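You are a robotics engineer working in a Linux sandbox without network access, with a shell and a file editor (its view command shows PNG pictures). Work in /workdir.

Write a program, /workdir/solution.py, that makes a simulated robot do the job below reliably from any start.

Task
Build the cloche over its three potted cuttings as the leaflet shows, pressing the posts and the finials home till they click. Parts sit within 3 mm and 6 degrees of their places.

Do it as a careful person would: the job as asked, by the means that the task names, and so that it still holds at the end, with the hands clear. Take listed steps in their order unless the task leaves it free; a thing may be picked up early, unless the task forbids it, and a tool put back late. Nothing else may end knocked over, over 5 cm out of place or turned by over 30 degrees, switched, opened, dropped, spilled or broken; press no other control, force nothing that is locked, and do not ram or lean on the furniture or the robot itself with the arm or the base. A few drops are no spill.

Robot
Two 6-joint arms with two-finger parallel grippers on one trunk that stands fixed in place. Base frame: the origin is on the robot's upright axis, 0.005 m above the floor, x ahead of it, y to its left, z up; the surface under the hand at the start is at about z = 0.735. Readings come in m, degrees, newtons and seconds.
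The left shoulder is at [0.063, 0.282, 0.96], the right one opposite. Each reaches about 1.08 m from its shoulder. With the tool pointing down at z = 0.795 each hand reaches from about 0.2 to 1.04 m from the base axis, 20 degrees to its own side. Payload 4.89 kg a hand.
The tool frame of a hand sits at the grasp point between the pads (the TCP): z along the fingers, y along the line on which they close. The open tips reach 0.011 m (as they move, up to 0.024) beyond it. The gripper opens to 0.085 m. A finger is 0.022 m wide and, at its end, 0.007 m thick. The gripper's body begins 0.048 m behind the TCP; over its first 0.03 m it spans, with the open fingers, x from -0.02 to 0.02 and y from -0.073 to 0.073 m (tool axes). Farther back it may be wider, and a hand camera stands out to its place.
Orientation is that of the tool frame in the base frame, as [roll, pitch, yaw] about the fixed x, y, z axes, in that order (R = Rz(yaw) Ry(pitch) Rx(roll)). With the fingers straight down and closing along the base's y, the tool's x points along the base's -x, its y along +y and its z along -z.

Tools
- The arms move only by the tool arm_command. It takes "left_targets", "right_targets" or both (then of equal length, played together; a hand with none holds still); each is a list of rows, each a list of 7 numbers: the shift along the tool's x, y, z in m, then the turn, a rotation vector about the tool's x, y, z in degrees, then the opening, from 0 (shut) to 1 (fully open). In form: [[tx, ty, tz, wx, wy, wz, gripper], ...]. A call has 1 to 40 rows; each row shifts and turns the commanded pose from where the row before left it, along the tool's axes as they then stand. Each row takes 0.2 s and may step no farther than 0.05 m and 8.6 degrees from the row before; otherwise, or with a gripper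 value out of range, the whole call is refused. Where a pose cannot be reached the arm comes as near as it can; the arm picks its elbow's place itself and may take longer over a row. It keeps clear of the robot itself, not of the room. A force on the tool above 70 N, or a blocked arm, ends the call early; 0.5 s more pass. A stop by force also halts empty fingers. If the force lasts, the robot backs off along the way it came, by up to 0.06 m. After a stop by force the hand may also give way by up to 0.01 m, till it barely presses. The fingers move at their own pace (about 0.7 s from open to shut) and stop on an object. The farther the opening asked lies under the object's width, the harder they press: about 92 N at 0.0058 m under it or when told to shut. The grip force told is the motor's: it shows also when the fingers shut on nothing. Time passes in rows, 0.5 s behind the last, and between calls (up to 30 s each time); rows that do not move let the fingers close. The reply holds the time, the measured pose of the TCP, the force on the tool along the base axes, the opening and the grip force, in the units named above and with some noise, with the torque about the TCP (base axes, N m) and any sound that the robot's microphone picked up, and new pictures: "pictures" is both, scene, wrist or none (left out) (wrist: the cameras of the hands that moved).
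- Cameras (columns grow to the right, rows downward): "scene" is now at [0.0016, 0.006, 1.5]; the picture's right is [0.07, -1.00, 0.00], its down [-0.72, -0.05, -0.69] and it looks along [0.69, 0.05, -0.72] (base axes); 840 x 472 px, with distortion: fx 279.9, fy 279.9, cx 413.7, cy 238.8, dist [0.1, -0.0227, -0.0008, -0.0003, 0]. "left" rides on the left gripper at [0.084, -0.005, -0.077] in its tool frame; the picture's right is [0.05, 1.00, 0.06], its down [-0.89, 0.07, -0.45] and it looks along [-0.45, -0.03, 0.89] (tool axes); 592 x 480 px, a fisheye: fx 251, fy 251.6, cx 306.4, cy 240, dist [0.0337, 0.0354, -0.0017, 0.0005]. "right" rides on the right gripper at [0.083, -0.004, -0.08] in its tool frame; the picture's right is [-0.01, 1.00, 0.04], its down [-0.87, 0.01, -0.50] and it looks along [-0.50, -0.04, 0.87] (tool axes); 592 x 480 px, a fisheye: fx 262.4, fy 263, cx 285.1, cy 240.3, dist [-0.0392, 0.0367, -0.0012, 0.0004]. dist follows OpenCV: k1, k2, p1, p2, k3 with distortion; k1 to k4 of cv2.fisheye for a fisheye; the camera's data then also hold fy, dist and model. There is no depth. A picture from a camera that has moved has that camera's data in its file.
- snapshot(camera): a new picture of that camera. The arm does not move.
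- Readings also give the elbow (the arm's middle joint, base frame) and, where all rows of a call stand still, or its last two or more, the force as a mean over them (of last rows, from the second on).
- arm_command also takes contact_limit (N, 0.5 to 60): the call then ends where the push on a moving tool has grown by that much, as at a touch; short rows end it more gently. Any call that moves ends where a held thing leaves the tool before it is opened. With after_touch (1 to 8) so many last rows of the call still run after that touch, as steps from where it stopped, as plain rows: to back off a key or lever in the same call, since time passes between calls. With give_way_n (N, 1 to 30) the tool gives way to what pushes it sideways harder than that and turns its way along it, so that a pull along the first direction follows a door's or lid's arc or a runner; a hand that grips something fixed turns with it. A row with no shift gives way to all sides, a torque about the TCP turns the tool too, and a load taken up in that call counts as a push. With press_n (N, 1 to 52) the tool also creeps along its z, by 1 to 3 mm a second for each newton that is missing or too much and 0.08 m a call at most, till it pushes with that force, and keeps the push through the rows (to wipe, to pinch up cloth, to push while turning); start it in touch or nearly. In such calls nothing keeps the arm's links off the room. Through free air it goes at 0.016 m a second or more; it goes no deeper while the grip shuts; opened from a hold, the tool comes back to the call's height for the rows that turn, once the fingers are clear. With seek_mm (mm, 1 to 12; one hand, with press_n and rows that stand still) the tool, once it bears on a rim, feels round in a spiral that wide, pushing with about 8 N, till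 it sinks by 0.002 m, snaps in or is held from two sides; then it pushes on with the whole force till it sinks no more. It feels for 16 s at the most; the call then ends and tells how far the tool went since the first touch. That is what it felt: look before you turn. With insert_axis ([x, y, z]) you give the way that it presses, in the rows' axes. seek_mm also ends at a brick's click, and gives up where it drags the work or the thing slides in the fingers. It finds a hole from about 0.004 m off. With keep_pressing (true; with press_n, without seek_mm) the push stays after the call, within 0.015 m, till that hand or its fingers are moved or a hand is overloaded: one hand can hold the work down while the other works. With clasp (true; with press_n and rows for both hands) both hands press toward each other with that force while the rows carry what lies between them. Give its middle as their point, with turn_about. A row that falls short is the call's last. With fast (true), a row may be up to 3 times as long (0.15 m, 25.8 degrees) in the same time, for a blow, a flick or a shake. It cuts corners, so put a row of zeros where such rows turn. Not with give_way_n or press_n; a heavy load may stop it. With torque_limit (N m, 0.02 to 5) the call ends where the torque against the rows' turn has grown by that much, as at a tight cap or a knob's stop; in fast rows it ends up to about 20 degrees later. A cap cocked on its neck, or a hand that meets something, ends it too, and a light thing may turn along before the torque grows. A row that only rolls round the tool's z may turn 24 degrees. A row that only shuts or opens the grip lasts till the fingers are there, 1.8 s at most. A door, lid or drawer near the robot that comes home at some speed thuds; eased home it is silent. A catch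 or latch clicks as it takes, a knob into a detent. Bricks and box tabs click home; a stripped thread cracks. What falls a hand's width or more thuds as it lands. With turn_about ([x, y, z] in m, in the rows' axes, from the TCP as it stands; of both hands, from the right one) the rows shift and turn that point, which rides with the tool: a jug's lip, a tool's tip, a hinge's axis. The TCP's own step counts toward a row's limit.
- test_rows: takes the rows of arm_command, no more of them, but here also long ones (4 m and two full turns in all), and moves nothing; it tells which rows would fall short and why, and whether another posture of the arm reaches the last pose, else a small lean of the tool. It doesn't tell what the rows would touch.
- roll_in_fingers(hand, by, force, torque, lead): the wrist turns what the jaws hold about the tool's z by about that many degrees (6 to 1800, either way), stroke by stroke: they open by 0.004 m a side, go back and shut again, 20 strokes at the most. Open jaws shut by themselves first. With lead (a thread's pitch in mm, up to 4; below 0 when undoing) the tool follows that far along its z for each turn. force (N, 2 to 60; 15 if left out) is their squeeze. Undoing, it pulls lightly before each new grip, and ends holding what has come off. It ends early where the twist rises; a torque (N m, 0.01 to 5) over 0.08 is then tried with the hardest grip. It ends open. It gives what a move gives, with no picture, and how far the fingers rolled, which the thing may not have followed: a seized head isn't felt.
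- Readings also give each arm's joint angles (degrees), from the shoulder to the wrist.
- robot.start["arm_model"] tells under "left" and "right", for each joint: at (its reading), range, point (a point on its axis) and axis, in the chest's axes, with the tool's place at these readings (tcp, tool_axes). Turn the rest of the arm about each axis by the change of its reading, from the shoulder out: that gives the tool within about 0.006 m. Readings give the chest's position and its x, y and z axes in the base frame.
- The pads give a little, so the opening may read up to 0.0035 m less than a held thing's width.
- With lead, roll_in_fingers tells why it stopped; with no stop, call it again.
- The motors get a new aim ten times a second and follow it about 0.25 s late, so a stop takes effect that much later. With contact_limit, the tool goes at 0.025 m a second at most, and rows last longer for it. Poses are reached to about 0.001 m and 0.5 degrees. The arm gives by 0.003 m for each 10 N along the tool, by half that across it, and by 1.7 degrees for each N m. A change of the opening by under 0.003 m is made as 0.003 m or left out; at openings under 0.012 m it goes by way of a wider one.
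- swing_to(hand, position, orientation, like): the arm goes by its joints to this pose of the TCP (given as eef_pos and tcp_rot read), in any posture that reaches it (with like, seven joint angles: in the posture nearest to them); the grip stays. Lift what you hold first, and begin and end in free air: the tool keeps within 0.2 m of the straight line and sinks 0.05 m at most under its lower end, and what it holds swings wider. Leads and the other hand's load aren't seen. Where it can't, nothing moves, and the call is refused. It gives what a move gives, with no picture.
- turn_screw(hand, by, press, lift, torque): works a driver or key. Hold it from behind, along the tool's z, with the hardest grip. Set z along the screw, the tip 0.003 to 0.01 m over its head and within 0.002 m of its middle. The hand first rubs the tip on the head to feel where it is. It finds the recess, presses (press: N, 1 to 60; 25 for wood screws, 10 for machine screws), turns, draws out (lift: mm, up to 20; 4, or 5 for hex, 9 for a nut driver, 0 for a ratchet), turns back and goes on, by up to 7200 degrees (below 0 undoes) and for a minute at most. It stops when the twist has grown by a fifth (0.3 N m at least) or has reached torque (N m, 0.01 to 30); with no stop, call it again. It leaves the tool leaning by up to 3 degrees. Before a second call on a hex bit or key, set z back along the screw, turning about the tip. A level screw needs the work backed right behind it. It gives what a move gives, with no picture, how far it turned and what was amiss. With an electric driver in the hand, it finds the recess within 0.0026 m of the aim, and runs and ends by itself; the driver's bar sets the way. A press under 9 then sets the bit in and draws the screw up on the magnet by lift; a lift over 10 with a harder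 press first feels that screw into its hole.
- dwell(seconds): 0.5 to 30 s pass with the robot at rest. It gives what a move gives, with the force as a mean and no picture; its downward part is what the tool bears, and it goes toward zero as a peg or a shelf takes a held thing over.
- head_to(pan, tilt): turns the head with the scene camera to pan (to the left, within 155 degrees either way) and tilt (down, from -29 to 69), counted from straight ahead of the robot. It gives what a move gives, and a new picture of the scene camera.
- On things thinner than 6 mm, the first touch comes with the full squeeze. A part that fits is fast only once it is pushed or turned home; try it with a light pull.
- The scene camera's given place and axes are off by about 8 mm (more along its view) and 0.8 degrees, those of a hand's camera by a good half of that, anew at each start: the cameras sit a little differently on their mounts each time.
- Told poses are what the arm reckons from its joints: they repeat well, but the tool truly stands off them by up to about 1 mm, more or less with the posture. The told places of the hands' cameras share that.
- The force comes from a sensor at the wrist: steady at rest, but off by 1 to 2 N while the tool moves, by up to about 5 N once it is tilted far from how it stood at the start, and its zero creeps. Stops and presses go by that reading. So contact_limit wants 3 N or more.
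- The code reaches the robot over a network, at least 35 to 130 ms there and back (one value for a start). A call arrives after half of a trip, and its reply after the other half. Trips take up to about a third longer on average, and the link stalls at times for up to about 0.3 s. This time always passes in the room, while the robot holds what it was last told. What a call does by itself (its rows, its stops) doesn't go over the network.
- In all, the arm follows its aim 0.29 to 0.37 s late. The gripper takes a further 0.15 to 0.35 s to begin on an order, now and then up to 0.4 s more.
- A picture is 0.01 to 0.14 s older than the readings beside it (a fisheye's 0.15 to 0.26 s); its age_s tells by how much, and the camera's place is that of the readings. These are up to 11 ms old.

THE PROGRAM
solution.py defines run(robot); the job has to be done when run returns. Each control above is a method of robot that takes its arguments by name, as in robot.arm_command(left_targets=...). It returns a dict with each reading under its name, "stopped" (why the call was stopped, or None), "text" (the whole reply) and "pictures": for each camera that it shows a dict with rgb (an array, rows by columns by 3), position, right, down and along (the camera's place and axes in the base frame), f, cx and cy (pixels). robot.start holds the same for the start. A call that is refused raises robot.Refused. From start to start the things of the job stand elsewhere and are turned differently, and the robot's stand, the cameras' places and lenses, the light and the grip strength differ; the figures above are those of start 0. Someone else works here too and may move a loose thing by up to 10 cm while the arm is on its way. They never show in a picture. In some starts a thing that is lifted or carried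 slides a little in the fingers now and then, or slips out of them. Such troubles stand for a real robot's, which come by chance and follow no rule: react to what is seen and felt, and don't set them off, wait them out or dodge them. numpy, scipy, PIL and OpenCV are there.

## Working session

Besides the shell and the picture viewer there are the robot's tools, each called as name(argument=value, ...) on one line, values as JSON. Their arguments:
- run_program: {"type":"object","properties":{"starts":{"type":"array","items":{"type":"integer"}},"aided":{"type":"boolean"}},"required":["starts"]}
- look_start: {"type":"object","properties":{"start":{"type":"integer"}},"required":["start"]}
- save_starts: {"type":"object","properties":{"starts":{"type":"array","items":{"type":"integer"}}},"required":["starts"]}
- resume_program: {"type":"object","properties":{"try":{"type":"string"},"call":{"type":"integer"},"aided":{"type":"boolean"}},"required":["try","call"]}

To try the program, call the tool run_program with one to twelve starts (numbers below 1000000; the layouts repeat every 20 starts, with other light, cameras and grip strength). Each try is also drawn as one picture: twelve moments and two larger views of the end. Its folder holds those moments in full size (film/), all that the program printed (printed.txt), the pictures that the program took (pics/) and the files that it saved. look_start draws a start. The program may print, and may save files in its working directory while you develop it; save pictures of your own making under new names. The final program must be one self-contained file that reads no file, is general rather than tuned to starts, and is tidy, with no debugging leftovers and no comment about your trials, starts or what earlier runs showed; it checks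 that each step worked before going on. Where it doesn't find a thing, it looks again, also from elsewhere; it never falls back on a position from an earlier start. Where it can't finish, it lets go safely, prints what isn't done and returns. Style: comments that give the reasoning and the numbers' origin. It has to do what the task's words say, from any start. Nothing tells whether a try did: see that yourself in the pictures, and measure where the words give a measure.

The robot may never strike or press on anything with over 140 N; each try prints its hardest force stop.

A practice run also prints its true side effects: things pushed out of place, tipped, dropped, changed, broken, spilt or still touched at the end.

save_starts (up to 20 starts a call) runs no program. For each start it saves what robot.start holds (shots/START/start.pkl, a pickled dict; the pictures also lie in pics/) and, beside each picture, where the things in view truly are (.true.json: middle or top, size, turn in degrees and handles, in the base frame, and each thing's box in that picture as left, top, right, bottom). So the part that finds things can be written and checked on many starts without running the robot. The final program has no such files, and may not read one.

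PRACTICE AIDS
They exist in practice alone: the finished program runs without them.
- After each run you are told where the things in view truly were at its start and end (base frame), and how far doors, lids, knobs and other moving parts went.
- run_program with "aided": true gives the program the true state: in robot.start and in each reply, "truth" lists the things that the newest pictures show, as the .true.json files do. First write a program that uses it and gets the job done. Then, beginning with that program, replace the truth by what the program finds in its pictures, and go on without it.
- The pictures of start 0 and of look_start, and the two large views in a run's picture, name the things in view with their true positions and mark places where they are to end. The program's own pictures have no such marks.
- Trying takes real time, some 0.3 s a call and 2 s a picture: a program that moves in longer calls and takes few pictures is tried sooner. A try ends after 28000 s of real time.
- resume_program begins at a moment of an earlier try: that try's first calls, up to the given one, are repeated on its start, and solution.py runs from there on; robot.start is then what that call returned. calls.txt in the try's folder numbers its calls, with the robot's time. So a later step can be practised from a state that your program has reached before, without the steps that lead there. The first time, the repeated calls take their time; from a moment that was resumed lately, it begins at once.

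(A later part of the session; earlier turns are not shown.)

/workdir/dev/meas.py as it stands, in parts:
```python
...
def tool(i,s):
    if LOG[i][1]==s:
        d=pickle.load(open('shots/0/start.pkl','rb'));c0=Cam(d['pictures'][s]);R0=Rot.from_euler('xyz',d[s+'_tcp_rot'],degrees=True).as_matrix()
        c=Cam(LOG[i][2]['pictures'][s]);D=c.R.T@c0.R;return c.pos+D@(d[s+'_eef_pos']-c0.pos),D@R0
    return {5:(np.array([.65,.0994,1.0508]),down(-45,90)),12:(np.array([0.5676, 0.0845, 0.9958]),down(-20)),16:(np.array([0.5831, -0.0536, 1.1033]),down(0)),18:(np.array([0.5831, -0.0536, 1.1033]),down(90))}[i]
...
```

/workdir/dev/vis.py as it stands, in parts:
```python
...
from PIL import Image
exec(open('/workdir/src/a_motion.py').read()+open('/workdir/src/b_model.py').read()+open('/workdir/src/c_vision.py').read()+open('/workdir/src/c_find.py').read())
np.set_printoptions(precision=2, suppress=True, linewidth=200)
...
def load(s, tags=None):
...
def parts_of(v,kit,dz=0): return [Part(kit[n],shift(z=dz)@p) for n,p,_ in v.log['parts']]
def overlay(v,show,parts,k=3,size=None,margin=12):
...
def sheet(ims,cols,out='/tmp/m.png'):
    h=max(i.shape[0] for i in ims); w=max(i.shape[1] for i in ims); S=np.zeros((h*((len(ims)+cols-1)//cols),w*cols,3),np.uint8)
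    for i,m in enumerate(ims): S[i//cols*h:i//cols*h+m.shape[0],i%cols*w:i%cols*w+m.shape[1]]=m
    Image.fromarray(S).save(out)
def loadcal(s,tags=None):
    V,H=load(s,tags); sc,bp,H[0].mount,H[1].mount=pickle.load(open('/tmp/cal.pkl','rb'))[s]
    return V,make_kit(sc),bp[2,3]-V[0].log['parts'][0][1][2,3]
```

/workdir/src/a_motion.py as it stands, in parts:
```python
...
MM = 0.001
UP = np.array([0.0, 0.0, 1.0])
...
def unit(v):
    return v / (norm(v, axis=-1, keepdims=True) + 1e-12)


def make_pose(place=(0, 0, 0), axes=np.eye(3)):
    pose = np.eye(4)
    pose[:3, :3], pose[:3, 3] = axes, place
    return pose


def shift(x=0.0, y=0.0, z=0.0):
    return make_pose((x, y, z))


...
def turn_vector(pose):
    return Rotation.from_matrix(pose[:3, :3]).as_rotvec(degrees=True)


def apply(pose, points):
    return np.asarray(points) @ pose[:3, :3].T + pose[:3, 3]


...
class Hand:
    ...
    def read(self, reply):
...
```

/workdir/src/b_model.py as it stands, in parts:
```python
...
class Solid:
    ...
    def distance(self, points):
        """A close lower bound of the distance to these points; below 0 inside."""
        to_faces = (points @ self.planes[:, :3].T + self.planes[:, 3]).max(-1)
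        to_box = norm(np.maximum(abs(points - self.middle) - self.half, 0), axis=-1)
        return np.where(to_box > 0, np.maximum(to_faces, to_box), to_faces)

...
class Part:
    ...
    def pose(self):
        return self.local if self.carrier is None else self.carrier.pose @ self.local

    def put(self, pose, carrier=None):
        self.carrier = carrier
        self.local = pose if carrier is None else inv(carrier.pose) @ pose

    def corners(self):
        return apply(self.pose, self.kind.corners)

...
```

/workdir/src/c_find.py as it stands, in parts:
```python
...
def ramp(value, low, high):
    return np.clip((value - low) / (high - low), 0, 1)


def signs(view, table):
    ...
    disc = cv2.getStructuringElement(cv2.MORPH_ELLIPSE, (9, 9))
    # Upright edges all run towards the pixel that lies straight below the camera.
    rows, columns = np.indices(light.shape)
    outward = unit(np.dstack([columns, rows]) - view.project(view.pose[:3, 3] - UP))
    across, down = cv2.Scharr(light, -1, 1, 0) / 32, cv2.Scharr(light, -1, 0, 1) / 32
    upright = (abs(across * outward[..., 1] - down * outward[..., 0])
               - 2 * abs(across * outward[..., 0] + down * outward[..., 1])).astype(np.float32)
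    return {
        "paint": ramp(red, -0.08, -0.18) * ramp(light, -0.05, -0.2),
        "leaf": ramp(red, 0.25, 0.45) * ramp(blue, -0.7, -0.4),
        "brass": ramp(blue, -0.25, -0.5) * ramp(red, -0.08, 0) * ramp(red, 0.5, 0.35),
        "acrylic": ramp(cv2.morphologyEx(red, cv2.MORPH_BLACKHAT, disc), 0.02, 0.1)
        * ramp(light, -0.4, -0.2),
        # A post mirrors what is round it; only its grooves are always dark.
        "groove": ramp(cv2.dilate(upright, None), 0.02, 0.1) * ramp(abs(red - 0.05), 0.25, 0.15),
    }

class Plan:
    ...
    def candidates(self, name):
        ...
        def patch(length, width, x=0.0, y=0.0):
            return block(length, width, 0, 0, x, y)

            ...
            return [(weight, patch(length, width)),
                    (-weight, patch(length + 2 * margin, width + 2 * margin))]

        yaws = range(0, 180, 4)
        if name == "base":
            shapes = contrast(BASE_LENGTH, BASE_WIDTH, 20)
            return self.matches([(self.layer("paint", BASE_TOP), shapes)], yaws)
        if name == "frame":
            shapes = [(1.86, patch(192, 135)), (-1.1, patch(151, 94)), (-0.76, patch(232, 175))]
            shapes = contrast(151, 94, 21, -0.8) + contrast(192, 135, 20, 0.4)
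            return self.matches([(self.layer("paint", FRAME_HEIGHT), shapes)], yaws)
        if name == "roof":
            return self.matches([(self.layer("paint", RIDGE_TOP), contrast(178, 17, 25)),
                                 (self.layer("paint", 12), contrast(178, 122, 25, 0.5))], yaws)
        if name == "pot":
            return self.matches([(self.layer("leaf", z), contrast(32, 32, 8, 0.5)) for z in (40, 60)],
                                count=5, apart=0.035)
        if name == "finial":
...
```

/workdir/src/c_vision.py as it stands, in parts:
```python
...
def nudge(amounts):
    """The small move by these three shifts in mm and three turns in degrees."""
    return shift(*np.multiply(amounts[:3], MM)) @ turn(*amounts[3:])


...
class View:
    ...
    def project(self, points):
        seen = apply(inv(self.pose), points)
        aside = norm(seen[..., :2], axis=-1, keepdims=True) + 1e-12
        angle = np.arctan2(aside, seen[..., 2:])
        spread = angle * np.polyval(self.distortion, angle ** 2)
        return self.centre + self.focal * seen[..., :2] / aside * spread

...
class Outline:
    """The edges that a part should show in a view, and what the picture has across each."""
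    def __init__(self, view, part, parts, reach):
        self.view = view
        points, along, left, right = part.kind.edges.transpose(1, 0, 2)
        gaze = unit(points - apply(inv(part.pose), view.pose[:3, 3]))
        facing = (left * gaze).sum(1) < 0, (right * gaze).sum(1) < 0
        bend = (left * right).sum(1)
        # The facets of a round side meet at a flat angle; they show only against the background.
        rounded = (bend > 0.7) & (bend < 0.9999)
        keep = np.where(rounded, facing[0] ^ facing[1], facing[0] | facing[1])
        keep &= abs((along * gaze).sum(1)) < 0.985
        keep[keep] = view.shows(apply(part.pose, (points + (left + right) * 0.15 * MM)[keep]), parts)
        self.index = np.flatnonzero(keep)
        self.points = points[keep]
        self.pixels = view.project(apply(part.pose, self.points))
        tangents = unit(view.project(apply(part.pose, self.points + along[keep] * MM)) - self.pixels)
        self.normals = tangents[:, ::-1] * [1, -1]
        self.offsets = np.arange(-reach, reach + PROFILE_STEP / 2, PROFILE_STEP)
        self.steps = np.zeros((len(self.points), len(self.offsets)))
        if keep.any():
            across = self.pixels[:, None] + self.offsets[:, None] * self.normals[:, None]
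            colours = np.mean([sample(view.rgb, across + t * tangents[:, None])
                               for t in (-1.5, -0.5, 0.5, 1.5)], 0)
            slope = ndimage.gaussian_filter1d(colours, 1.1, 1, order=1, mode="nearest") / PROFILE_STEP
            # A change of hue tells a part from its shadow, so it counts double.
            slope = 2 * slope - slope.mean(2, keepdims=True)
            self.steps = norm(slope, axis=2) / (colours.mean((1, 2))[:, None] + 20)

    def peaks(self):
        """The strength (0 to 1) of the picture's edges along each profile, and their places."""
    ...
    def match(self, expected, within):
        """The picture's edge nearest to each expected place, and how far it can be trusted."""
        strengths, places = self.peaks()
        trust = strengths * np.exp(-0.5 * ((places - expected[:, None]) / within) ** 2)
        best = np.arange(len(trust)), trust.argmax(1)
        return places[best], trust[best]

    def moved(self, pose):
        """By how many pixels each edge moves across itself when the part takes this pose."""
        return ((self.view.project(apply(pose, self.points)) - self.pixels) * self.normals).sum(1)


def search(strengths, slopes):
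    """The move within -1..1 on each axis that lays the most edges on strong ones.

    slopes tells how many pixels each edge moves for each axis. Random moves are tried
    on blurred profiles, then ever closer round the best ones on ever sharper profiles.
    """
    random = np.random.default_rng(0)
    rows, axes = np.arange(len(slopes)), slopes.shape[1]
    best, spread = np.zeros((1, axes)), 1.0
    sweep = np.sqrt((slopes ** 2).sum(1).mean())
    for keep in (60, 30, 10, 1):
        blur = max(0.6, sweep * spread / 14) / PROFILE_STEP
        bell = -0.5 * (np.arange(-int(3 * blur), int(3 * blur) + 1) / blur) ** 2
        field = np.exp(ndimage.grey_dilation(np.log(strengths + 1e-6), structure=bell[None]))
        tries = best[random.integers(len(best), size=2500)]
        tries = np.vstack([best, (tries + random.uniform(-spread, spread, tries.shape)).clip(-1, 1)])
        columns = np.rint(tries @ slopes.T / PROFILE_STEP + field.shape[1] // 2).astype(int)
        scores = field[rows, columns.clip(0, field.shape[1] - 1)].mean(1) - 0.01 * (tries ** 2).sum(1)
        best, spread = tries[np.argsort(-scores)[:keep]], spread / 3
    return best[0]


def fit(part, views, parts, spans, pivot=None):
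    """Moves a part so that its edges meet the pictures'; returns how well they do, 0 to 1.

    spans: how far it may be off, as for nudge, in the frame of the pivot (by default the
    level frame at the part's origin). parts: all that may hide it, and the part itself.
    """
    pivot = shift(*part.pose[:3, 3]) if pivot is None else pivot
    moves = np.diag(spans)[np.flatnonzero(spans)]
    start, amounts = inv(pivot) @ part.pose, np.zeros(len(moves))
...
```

View /tmp/m.png

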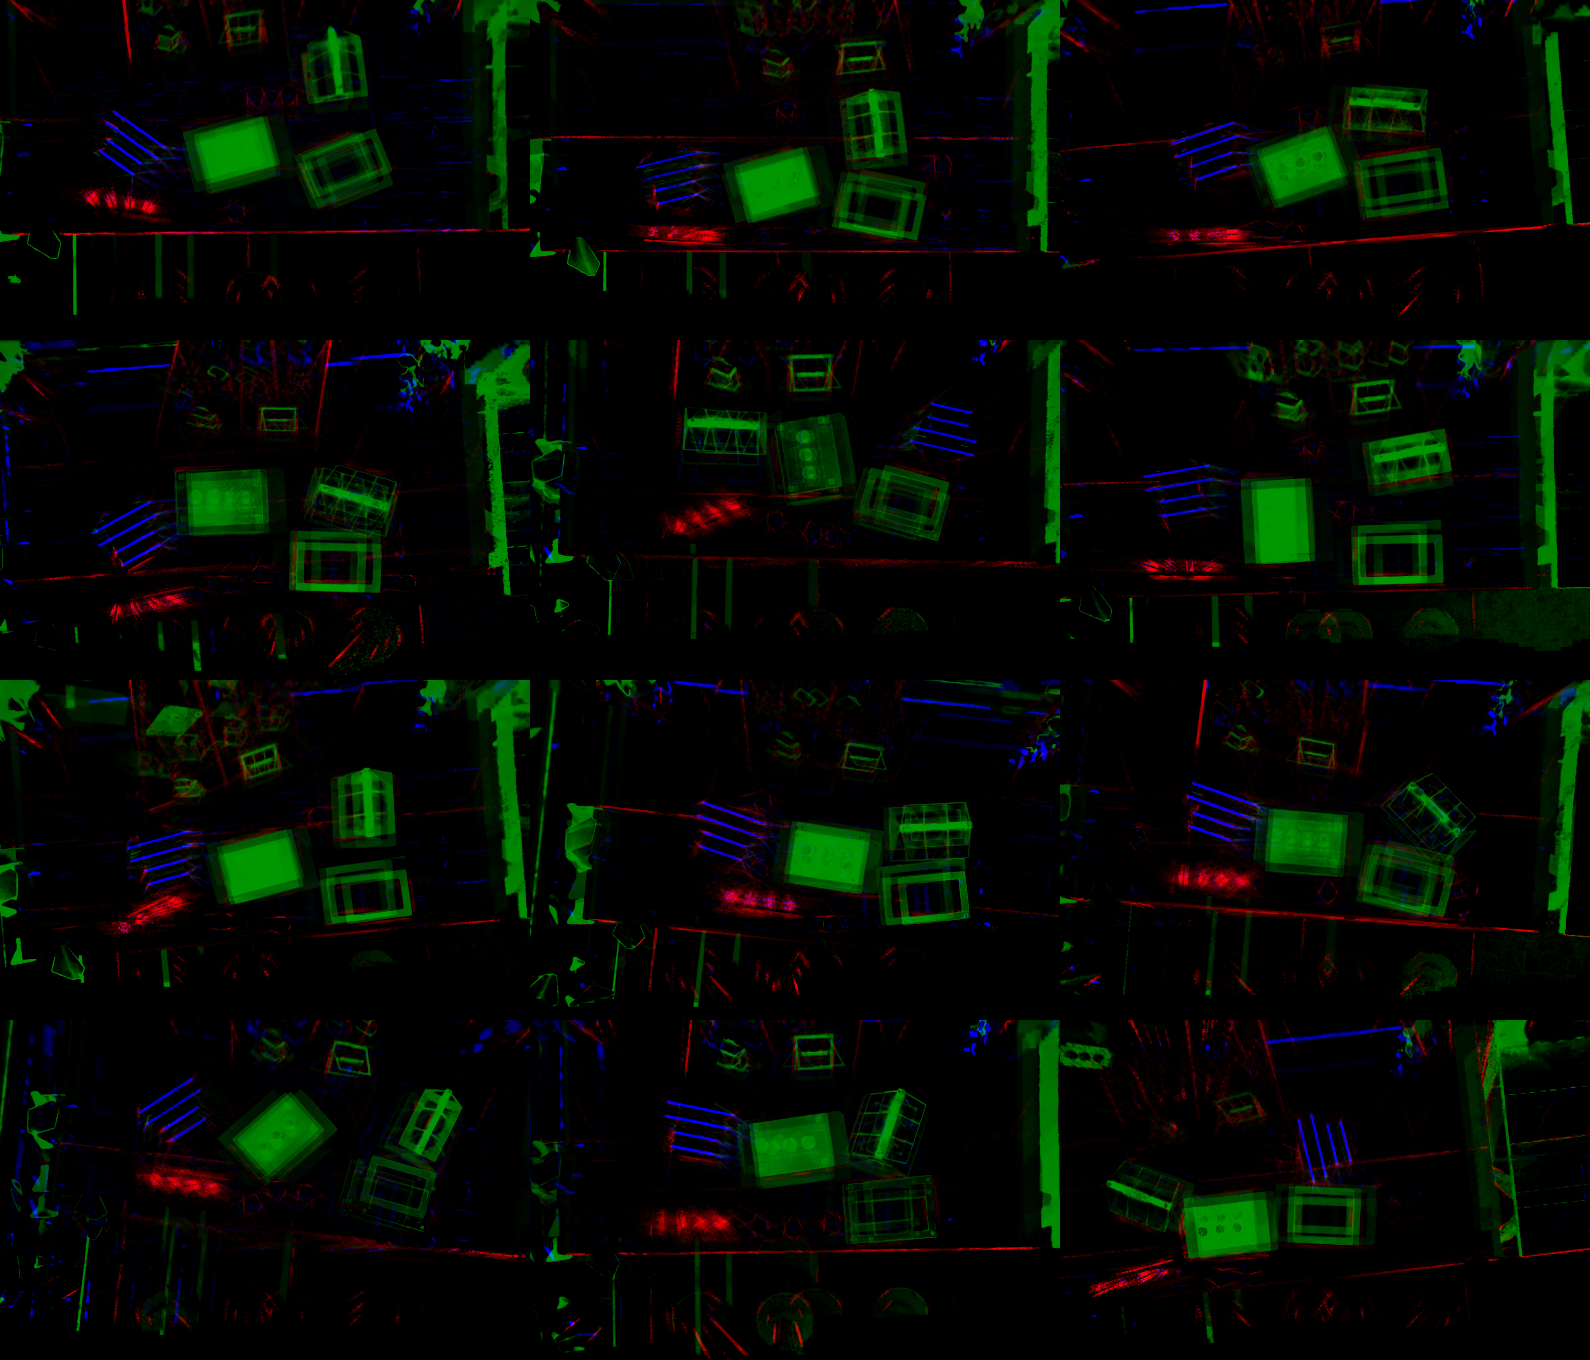

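```bash
cd /workdir && grep -B5 -A2 "pressed -9" runs/013_start11/printed.txt; python - <<'EOF'
s=open('src/c_vision.py').read()
s=s.replace('''        self.index = np.flatnonzero(keep)
        self.points = points[keep]
        self.pixels = view.project(apply(part.pose, self.points))
        tangents = unit(view.project(apply(part.pose, self.points + along[keep] * MM)) - self.pixels)
''','''        self.points = apply(part.pose, points[keep])
        self.pixels = view.project(self.points)
        tangents = unit(view.project(apply(part.pose, (points + along * MM)[keep])) - self.pixels)
''')
s=s.replace('''    def moved(self, pose):
        """By how many pixels each edge moves across itself when the part takes this pose."""
        return ((self.view.project(apply(pose, self.points)) - self.pixels) * self.normals).sum(1)''','''    def moved(self, move):
        """By how many pixels each edge moves across itself when the part is moved so."""
        return ((self.view.project(apply(move, self.points)) - self.pixels) * self.normals).sum(1)''')
s=s.replace("((places - expected[:, None]) / within)","((places.T - expected).T / within)")
a=s.index("def fit(part")
s=s[:a]+'''def outlines_of(part, views, parts, reach):
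    """The outlines of a part and of all that it carries."""
    return [Outline(view, piece, parts, reach) for view in views
            for piece in [part] + [other for other in parts if other.carrier is part]]


def agreement(part, views, parts):
    """How well a part's edges meet the pictures' where it is thought to be, from 0 to 1."""
    trust = np.concatenate([o.match(0, 0.7)[1] for o in outlines_of(part, views, parts, 4)])
    return trust.sum() / (len(trust) + 3)


def fit(part, views, parts, spans, pivot=None):
    """Moves a part so that its edges meet the pictures'; returns their agreement.

    spans: how far it may be off, as for nudge, in the frame of the pivot (by default the
    level frame at the part's middle). parts: all that may hide it, itself included.
    """
    pivot = shift(*part.middle()) if pivot is None else pivot
    axes = np.diag(spans)[np.flatnonzero(spans)]
    amounts = np.zeros(len(axes))

    def move(step):
        return pivot @ nudge((amounts + step) @ axes) @ inv(pivot @ nudge(amounts @ axes))

    for reach, share in ((50, 1.0), (14, 0.25), (4, 0), (4, 0)):
        outlines = outlines_of(part, views, parts, reach)
        slopes = np.vstack([np.column_stack([o.moved(move(step)) / 0.01
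                                             for step in 0.01 * np.eye(len(axes))])
                            for o in outlines])
        if len(slopes) < 8:
            return 0.0
        step = np.zeros(len(axes))
        if share:
            every = len(slopes) // 700 + 1
            strengths = np.vstack([o.peaks()[0] for o in outlines])
            step = share * search(strengths[::every], share * slopes[::every])
        else:
            for within in (1.0, 0.7, 0.7):
                places, trust = np.hstack([o.match(o.moved(move(step)), within) for o in outlines])
                # Neighbouring samples err alike, so together they count as a dozen
                # measurements of 0.3 pixels each, against the spans as two sigmas.
                weighted = slopes.T * trust * 12 / 0.3 ** 2 / len(trust)
                step = np.linalg.solve(weighted @ slopes + 4 * np.eye(len(axes)),
                                       weighted @ places - 4 * amounts)
        part.put(move(step) @ part.pose, part.carrier)
        amounts = amounts + step
    return agreement(part, views, parts)


def calibrate(base, views, hands):
    """Finds the cameras' mounts and the base's pose together; returns the base's true scale.

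    The views look at the base from all round, so that an error of a mount moves it
    another way in each of them, while an error of its own pose moves it the same way.
    """
    start, matches = base.pose, []
    for view in views:
        fit(base, [view], [base], (14, 14, 16, 0, 0, 4))
        outline = Outline(view, base, [base], 4)
        matches.append((outline, inv(base.pose), *outline.match(0, 1.5)))
        base.put(start)

    def set_up(x):
        for hand, mount in zip(hands, x[5:].reshape(-1, 6)):
            hand.mount = mount
        base.put(start @ nudge([*x[:3], 0, 0, x[3]]))
        return base.pose @ np.diag([*[1 + x[4] / 100] * 3, 1])

    def misses(x):
        scaled = set_up(x)
        # The mounts are off by some 4 mm and half a degree.
        return np.concatenate([(outline.moved(scaled @ back) - places) * np.sqrt(trust)
                               for outline, back, places, trust in matches]
                              + [x[5:] / np.tile([4, 4, 4, 0.5, 0.5, 0.5], len(hands))])

    x = np.zeros(5 + 6 * len(hands))
    for within in (1.5, 0.8, 0.6, 0.6):
        x = least_squares(misses, x, loss="soft_l1", f_scale=0.4).x
        scaled, back = set_up(x), inv(base.pose)
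        matches = [(outline, back, *outline.match(outline.moved(scaled @ back), within))
                   for outline in outlines_of(base, views, [base], 10)]
    return 1 + x[4] / 100
'''
open('src/c_vision.py','w').write(s)
s=open('src/b_model.py').read()
s=s.replace('''    def corners(self):
''','''    def middle(self):
        return apply(self.pose, UP * self.kind.corners[:, 2].max() / 2)

    def corners(self):
''')
open('src/b_model.py','w').write(s)
s=open('src/c_find.py').read()
s=s.replace('ramp(red, -0.08, -0.18) * ramp(light, -0.05, -0.2)','ramp(red, -0.08, -0.2)')
s=s.replace("            shapes = [(1.86, patch(192, 135)), (-1.1, patch(151, 94)), (-0.76, patch(232, 175))]\n","")
open('src/c_find.py','w').write(s)
EOF
cd dev; cat > t_fit.py <<'EOF'
from vis import *
import collections
R=collections.defaultdict(list); rng=np.random.default_rng(1)
def d6(A,B,F):
    D=inv(F)@A@inv(B)@F; return np.r_[D[:3,3]*1e3,turn_vector(D)]
for s in range(int(sys.argv[1]),12,2):
    V,kit,dz=loadcal(s); S=[v for v in V if v.tag=='survey']; last={}
    for v in V:
        if v.name is None: continue
        P=parts_of(v,kit,dz); i=v.log['part']; p=P[i]; b=P[0]; yw=0 if p.name=='pot' else 8
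        for q_,(_,_,c) in zip(P,v.log['parts']):
            if c=='base':
                L=inv(b.pose)@q_.pose; st=min(q_.kind.seats,key=lambda t:distance(t,L)); L[:3,3]=st[:3,3]; q_.local,q_.carrier=L,b
        if v.tag=='locate':
            T=p.pose; W=[w for w in S if distance(w.pose,T)<.55]; qs=fit(p,W,P,(6,6,0,0,0,yw)); A0=p.pose
            q=fit(p,[v],P,(8,8,0,0,0,yw)); A=p.pose; last[i]=A; F=shift(*T[:3,3])@make_pose(axes=v.tool[:3,:3])
            bad=[]
            for k in range(4):
                a=rng.uniform(0,6.3); r=rng.uniform(.015,.06); p.put(shift(r*np.cos(a),r*np.sin(a))@T); bad.append(fit(p,[v],P,(8,8,0,0,0,yw)))
            R['locate',p.name].append(np.r_[s,q,qs,max(bad),d6(A,A0,F)[[0,1,5]],d6(A,T,F)[[0,1,5]]])
        if v.tag=='grip':
            D=d6(last[i],p.pose,v.tool); p.put(v.tool@shift(D[0]*MM)@inv(v.tool)@p.pose); T=p.pose; q0=agreement(p,[v],P)
            q=fit(p,[v],P,(3,1.5,0,1,0,1.5 if yw else 0),v.tool); last[i]=inv(v.tool)@p.pose
            R['grip',p.name].append(np.r_[s,q,q0,d6(p.pose,T,v.tool)[[0,1,3,5]]])
        if v.tag=='lineup':
            p.put(v.tool@last[i]); T=p.pose; q0=agreement(p,[v],P); p.put(shift(z=-.008)@T)
            q=fit(p,[v],P,(2,0,15,0,2,0),v.tool); R['held',p.name].append(np.r_[s,q,q0,d6(p.pose,T,v.tool)[[0,2,4]]])
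            if abs(R['held',p.name][-1][3:]).max()>1.5: print('held',p.name,R['held',p.name][-1])
            T=b.pose; q=fit(b,[v],P,(6,6,0,0,0,4)); A=b.pose; bad=[]
            for k in range(2):
                a=rng.uniform(0,6.3); r=rng.uniform(.015,.06); b.put(shift(r*np.cos(a),r*np.sin(a))@T); bad.append(fit(b,[v],P,(6,6,0,0,0,4)))
            R['base',p.name].append(np.r_[s,q,max(bad),d6(A,T,shift(*T[:3,3]))[[0,1,5]]]); lastb=A
        if v.tag=='confirm':
            qb=fit(b,[v],P,(6,6,0,0,0,4)); T=p.pose; q0=agreement(p,[v],P); F=shift(*p.middle()); p.put(shift(z=.004)@T,b); q=fit(p,[v],P,(3,3,8,4,4,2))
            R['confirm',p.name].append(np.r_[s,qb,q,q0,d6(p.pose,T,F)[:5],d6(b.pose,lastb,shift(*lastb[:3,3]))[[0,1,5]]])
pickle.dump(dict(R),open(f'/tmp/R{sys.argv[1]}.pkl','wb'))
EOF
cat > t_show.py <<'EOF'
import pickle,numpy as np
np.set_printoptions(precision=2, suppress=True, linewidth=200)
A,B=[pickle.load(open(f'/tmp/R{i}.pkl','rb')) for i in(0,1)]
for k in sorted(A):
    M=np.array(A[k]+B[k]); n={'locate':3,'confirm':3}.get(k[0],2)
    print(*k,' '.join('%.2f/%.2f/%.2f'%tuple(np.percentile(M[:,j],[0,50,100])) for j in range(1,n+1)),'med',np.median(M[:,n+1:],0),'p90',np.percentile(abs(M[:,n+1:]),90,axis=0),'max',abs(M[:,n+1:]).max(0).round(1))
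EOF
export OMP_NUM_THREADS=1; (python t_fit.py 0 & python t_fit.py 1; wait); python t_show.py
```

```text
SET post [-0.09  0.18  0.59] 0
    grip post left 18.9 [  0.34  -0.18 -61.59] 0.2
    inhand post [ 0.41  0.38 -0.18] 0 0.1 18.9
    touch post 1.994
      push [-4.64  0.42 19.14] 18.9
    pressed -9.506 ['snap']
    offset [0. 0.] 0.771
SET post [ 0.42 -0.37  0.59] 0
held pot [ 1.    0.58  0.45  0.62 -2.89  0.05]
held pot [ 1.    0.47  0.41  0.06 -1.62  0.6 ]
held post [ 1.    0.74  0.38 -0.28 18.66  0.15]
held short pane [ 1.    0.67  0.48 -1.65  7.6  -1.2 ]
held short pane [ 1.    0.69  0.57  0.04  1.25 -1.76]
held long pane [ 1.    0.73  0.5  -0.3   7.18  1.12]
held long pane [ 1.    0.72  0.51 -0.24  6.6   1.89]
held finial [ 1.    0.35  0.32  6.46 10.2   0.82]
held finial [ 1.    0.55  0.37  5.53 -5.97  0.34]
held pot [ 3.    0.45  0.43 -0.86  1.8   0.08]
held pot [ 3.    0.53  0.49  0.28 -2.62  0.77]
held pot [ 3.    0.5   0.34 -0.9   2.29 -1.68]
held post [ 3.    0.65  0.43 -0.7  20.62  0.81]
held post [ 3.    0.44  0.29  2.53 -1.85  0.39]
held post [ 3.    0.55  0.43 -0.88  8.68 -0.57]
held short pane [ 3.    0.73  0.63 -0.61  3.15  0.48]
held short pane [ 3.    0.64  0.43 -1.18  4.85  0.55]
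held pot [ 5.    0.55  0.52 -0.   -2.18  0.84]
held long pane [ 5.    0.72  0.7   0.03 -1.62  0.12]
held pot [ 7.    0.48  0.45  1.69 -3.29 -0.17]
held long pane [ 7.    0.71  0.51 -0.07 -5.45 -0.74]
held short pane [ 9.    0.79  0.74 -1.53  5.5   0.63]
held long pane [ 9.    0.61  0.57 -0.09 -2.33 -0.05]
held long pane [9.   0.77 0.65 1.73 6.21 0.76]
held short pane [11.    0.76  0.67 -0.63  4.06  0.5 ]
held short pane [11.    0.76  0.69 -1.07  5.12  0.71]
held short pane [11.    0.62  0.44 -0.01 -3.23  0.63]
held post [ 0.    0.63  0.61 -1.7   6.41 -0.15]
held short pane [ 0.    0.72  0.47 -1.88  4.    0.53]
held pot [ 2.    0.54  0.57  0.1  -1.94  0.81]
held pot [ 2.    0.54  0.46  0.45 -1.59  0.7 ]
held pot [ 2.    0.5   0.41  1.7  -3.63  0.48]
held post [ 2.    0.67  0.59  1.04 -0.41  1.74]
held short pane [ 2.    0.75  0.73 -1.26  4.24  0.65]
held short pane [ 2.    0.63  0.51  1.6  -1.02  0.2 ]
held long pane [ 2.    0.68  0.51  1.86  6.3  -0.21]
held long pane [ 2.    0.56  0.52  0.3  -5.35  0.5 ]
held finial [2.   0.41 0.62 5.91 3.65 0.4 ]
held pot [4.   0.32 0.28 0.27 9.74 0.35]
held post [ 4.    0.58  0.61 -0.51  6.95 -0.89]
held post [ 4.    0.69  0.53 -1.61  0.6  -0.47]
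held post [ 4.    0.55  0.48  1.54 -1.12 -0.17]
held short pane [ 4.    0.58  0.51  0.84 -2.72  1.  ]
held short pane [ 4.    0.61  0.54 -0.83  3.06  1.79]
held long pane [ 4.    0.77  0.74 -0.18 -1.54 -0.55]
held long pane [4.   0.77 0.74 0.91 1.79 0.4 ]
held post [ 6.    0.46  0.41 -1.65  1.45 -0.33]
held short pane [ 6.    0.77  0.74 -1.26  3.12  0.31]
held short pane [ 6.    0.77  0.74 -0.61  2.32  0.26]
held long pane [ 6.    0.74  0.59  0.82 -3.52  0.46]
held pot [ 8.    0.61  0.38  1.35 -1.66  0.82]
held pot [ 8.    0.49  0.43  1.17 -3.    0.41]
held pot [ 8.    0.55  0.44  0.65 -2.34  1.06]
held post [ 8.    0.5   0.4  -2.32  1.55 -0.55]
held short pane [ 8.    0.76  0.71 -1.14  3.24  0.44]
held long pane [ 8.    0.76  0.66 -0.14 -1.73  0.02]
held post [10.    0.7   0.52 -0.8   1.92  0.56]
held short pane [10.    0.74  0.58 -1.25  2.5   0.04]
held long pane [10.    0.76  0.49 -0.74  4.64 -0.25]
base finial 0.47/0.49/0.55 0.20/0.22/0.26 med [-0.16 -0.84 -0.24] p90 [1.19 3.77 0.32] max [1.4 3.8 0.3]
base frame 0.50/0.59/0.66 0.20/0.28/0.45 med [-0.15  0.24 -0.11] p90 [1.07 1.04 0.37] max [2.  1.1 0.4]
base long pane 0.57/0.62/0.70 0.18/0.27/0.38 med [ 0.11 -0.17 -0.  ] p90 [0.69 0.72 0.25] max [0.8 1.1 0.3]
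base post 0.56/0.67/0.74 0.16/0.30/0.44 med [-0.03 -0.04 -0.01] p90 [0.97 0.91 0.42] max [1.2 1.3 0.7]
base pot 0.56/0.62/0.74 0.11/0.24/0.32 med [-0.31 -0.15 -0.06] p90 [0.99 0.83 0.39] max [1.4 1.6 0.7]
base roof 0.00/0.66/0.86 0.10/0.14/0.40 med [ 0.  0. -0.] p90 [0.68 0.49 0.14] max [0.8 1.3 0.2]
base short pane 0.58/0.67/0.70 0.15/0.30/0.43 med [ 0.15 -0.01 -0.03] p90 [0.92 0.84 0.23] max [1.3 1.4 0.3]
confirm frame 0.58/0.63/0.70 0.75/0.77/0.83 0.69/0.74/0.76 med [-0.03 -0.04  0.39  0.18 -0.09  0.03 -0.16 -0.01] p90 [0.14 0.12 0.67 0.42 0.28 1.03 1.25 0.31] max [0.2 0.3 1.  0.6 0.3 1.6 1.3 0.5]
confirm long pane 0.61/0.66/0.72 0.75/0.86/0.89 0.47/0.73/0.86 med [ 0.14  0.15  2.57 -0.05  0.03  0.06  0.12 -0.02] p90 [0.99 1.   7.02 1.26 0.82 0.36 0.4  0.14] max [ 1.1  1.2 10.3  1.7  1.7  0.5  1.3  0.3]
confirm post 0.60/0.70/0.78 0.65/0.76/0.89 0.62/0.73/0.86 med [-0.24 -0.11  1.02 -0.06 -0.09  0.11  0.05  0.01] p90 [ 0.83  0.43  2.34  0.34  0.59 35.68 18.7   0.34] max [  1.2   0.9   3.    0.6   1.  187.5  40.7   0.9]
confirm pot 0.55/0.63/0.71 0.52/0.64/0.75 0.24/0.41/0.56 med [-0.92  0.55  1.37  0.54  1.72  0.05  0.11 -0.04] p90 [2.   2.12 5.81 4.34 4.42 0.45 0.53 0.19] max [3.7 3.  7.9 5.8 5.5 0.7 1.5 0.4]
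confirm roof 0.50/0.59/0.62 0.51/0.57/0.64 0.49/0.55/0.59 med [ 0.02 -0.13 -0.39  0.19 -0.09 -0.24 -0.15 -0.02] p90 [1.32 1.36 1.94 0.66 0.33 0.91 1.36 0.11] max [2.4 2.8 3.3 2.7 0.8 1.2 1.9 0.2]
confirm short pane 0.60/0.67/0.72 0.75/0.81/0.89 0.49/0.73/0.86 med [-0.34  0.02  1.05 -0.07 -0.3   0.07 -0.05  0.01] p90 [0.72 0.61 6.65 0.68 0.67 0.47 0.32 0.1 ] max [ 1.1  0.7 11.1  1.1  1.7  0.6  0.5  0.1]
grip finial 0.42/0.43/0.69 0.19/0.31/0.55 med [ 1.91  0.35 -0.1  -0.28] p90 [2.88 0.81 0.27 0.38] max [3.1 0.9 0.3 0.4]
grip frame 0.66/0.70/0.73 0.36/0.54/0.68 med [0.07 0.43 0.18 0.12] p90 [0.21 0.91 0.39 0.44] max [0.3 0.9 0.5 0.5]
grip long pane 0.66/0.75/0.82 0.13/0.55/0.73 med [0.05 0.1  0.   0.1 ] p90 [0.38 0.57 0.16 0.28] max [0.6 0.8 0.3 0.3]
grip post 0.55/0.70/0.83 0.22/0.51/0.79 med [-0.59  0.05 -0.04  0.01] p90 [0.93 0.76 0.36 0.36] max [1.2 1.  0.5 0.6]
grip pot 0.16/0.53/0.61 0.09/0.41/0.55 med [-0.44 -0.03  0.01  0.  ] p90 [1.1  1.03 0.9  0.  ] max [1.9 1.5 1.3 0. ]
grip roof 0.47/0.55/0.58 0.40/0.47/0.50 med [-0.08  0.43  0.17  0.07] p90 [0.44 0.66 0.22 0.33] max [1.1 0.7 0.2 0.4]
grip short pane 0.63/0.72/0.81 0.07/0.58/0.73 med [-0.1  -0.05  0.07  0.1 ] p90 [0.53 0.51 0.4  0.32] max [1.1 0.7 0.5 0.5]
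held finial 0.35/0.41/0.55 0.32/0.37/0.62 med [5.91 3.65 0.4 ] p90 [6.35 9.36 0.73] max [ 6.5 10.2  0.8]
held frame 0.60/0.71/0.74 0.44/0.61/0.72 med [-0.08  0.12 -0.16] p90 [0.35 0.46 0.36] max [0.4 0.9 0.4]
held long pane 0.56/0.76/0.82 0.49/0.68/0.80 med [-0.14  0.64 -0.02] p90 [0.99 6.33 0.92] max [1.9 7.2 1.9]
held post 0.44/0.71/0.84 0.29/0.64/0.77 med [-0.19  0.3   0.41] p90 [1.52 1.91 0.84] max [ 2.5 20.6  1.7]
held pot 0.32/0.55/0.64 0.28/0.49/0.61 med [ 0.21 -0.75  0.35] p90 [1.18 2.95 0.83] max [1.7 9.7 1.7]
held roof 0.43/0.50/0.58 0.39/0.48/0.56 med [-0.01 -0.19  0.03] p90 [0.56 0.76 0.44] max [0.6 1.4 0.5]
held short pane 0.58/0.73/0.79 0.43/0.69/0.75 med [-0.61  2.32  0.31] p90 [1.57 5.01 1.12] max [1.9 7.6 1.8]
locate finial 0.36/0.77/0.83 0.40/0.73/0.73 0.15/0.32/0.51 med [-0.24  0.09 -1.07 -0.68  0.06 -0.57] p90 [0.64 1.47 3.12 0.97 1.42 2.62] max [2.4 1.8 3.8 7.2 6.1 5. ]
locate frame 0.70/0.77/0.79 0.75/0.80/0.82 0.31/0.42/0.49 med [-0.3   0.06  0.08 -0.16  0.21  0.13] p90 [0.68 0.53 0.14 0.9  0.79 0.36] max [0.9 0.8 0.2 1.6 1.3 0.4]
locate long pane 0.70/0.76/0.83 0.59/0.70/0.76 0.29/0.58/0.73 med [ 0.16  0.11 -0.02  0.25 -0.06  0.17] p90 [0.69 0.76 0.24 1.1  0.87 0.67] max [4.2 1.1 0.3 5.2 0.9 0.7]
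locate post 0.62/0.71/0.83 0.47/0.64/0.76 0.23/0.38/0.58 med [-0.3   0.14 -0.31 -0.06  0.08  0.02] p90 [0.72 0.71 1.74 0.77 0.71 1.13] max [1.6 1.  4.3 1.1 1.1 2. ]
locate pot 0.45/0.58/0.71 0.61/0.75/0.82 0.20/0.35/0.48 med [0.33 0.25 0.   0.14 0.38 0.  ] p90 [1.13 1.11 0.   1.33 1.24 0.  ] max [1.6 1.7 0.  1.7 2.2 0. ]
locate roof 0.50/0.57/0.62 0.51/0.58/0.62 0.14/0.23/0.39 med [0.96 0.5  0.01 2.03 0.45 0.24] p90 [2.9  1.33 0.38 2.65 1.07 0.58] max [4.1 1.3 0.9 2.8 1.4 0.6]
locate short pane 0.65/0.76/0.85 0.52/0.70/0.76 0.30/0.56/0.83 med [-0.12  0.16  0.2   0.17  0.28  0.27] p90 [0.74 0.78 0.51 1.01 0.71 0.71] max [0.8 1.4 0.7 1.2 1.  0.8]
```

```bash
cd /workdir && python - <<'EOF'
s=open('src/c_vision.py').read()
s=s.replace('''def search(strengths, slopes):''','''def shares(slopes):
    """Weights that give a few edges across a part as much say as the many along it."""
    ways = unit(slopes)
    spread = ways.T @ ways / max(len(ways), 1) + 0.04 * np.eye(ways.shape[1])
    leverage = ((ways @ inv(spread)) * ways).sum(1)
    return leverage / (leverage.sum() + 1e-9)


def search(strengths, slopes):''')
s=s.replace("    rows, axes = np.arange(len(slopes)), slopes.shape[1]\n    best, spread = np.zeros((1, axes)), 1.0\n    sweep = np.sqrt((slopes ** 2).sum(1).mean())","    rows, weights = np.arange(len(slopes)), shares(slopes)\n    best, spread = np.zeros((1, slopes.shape[1])), 1.0\n    sweep = np.sqrt((slopes ** 2).sum(1) @ weights)")
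s=s.replace("field.shape[1] - 1)].mean(1) - 0.01","field.shape[1] - 1)] @ weights - 0.02")
s=s.replace('''    trust = np.concatenate([o.match(0, 0.7)[1] for o in outlines_of(part, views, parts, 4)])
    return trust.sum() / (len(trust) + 3)''','''    outlines = outlines_of(part, views, parts, 4)
    trust = np.concatenate([o.match(0, 0.7)[1] for o in outlines])
    slopes = np.vstack([np.column_stack([o.moved(shift(*step)) for step in MM * np.eye(3)])
                        for o in outlines])
    return trust @ shares(slopes) * len(trust) / (len(trust) + 3)''')
open('src/c_vision.py','w').write(s)
EOF
cd dev; cat > t_ov.py <<'EOF'
from vis import *
ims=[]
for s,name,tags in eval(sys.argv[1]):
  V,kit,dz=loadcal(s); n=set()
  for v in V:
    if v.tag in tags and (v.name==name or v.name=='finial') and (v.tag,v.name) not in n:
        n.add((v.tag,v.name))
        P=parts_of(v,kit,dz); p=P[v.log['part']] if v.name==name else next(p for p in P if p.name==name); T=p.pose
        if distance(v.pose,T)>.25: continue
        q=fit(p,[v],P,(3,3,0,0,0,0 if name=='pot' else 2)); A=p.pose
        print(s,v.tag,'q %.2f'%q,(A-T)[:3,3]@v.tool[:3,:3]*1e3,turn_vector(A@inv(T))[2].round(2))
        ims.append(overlay(v,[p],P,size=760))
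sheet(ims[:4],2)
EOF
python t_ov.py "[(2,'roof',('locate','grip')),(5,'roof',('locate',)),(1,'roof',('confirm',))]"
```

```text
2 locate q 0.60 [1.62 1.02 0.  ] -0.3
2 grip q 0.55 [1.89 0.45 0.  ] -0.23
5 locate q 0.53 [ 1.92  0.34 -0.01] -0.05
1 confirm q 0.63 [ 2.37  0.76 -0.01] -0.04
1 confirm q 0.45 [-0.14  3.36  0.12] 1.82
```

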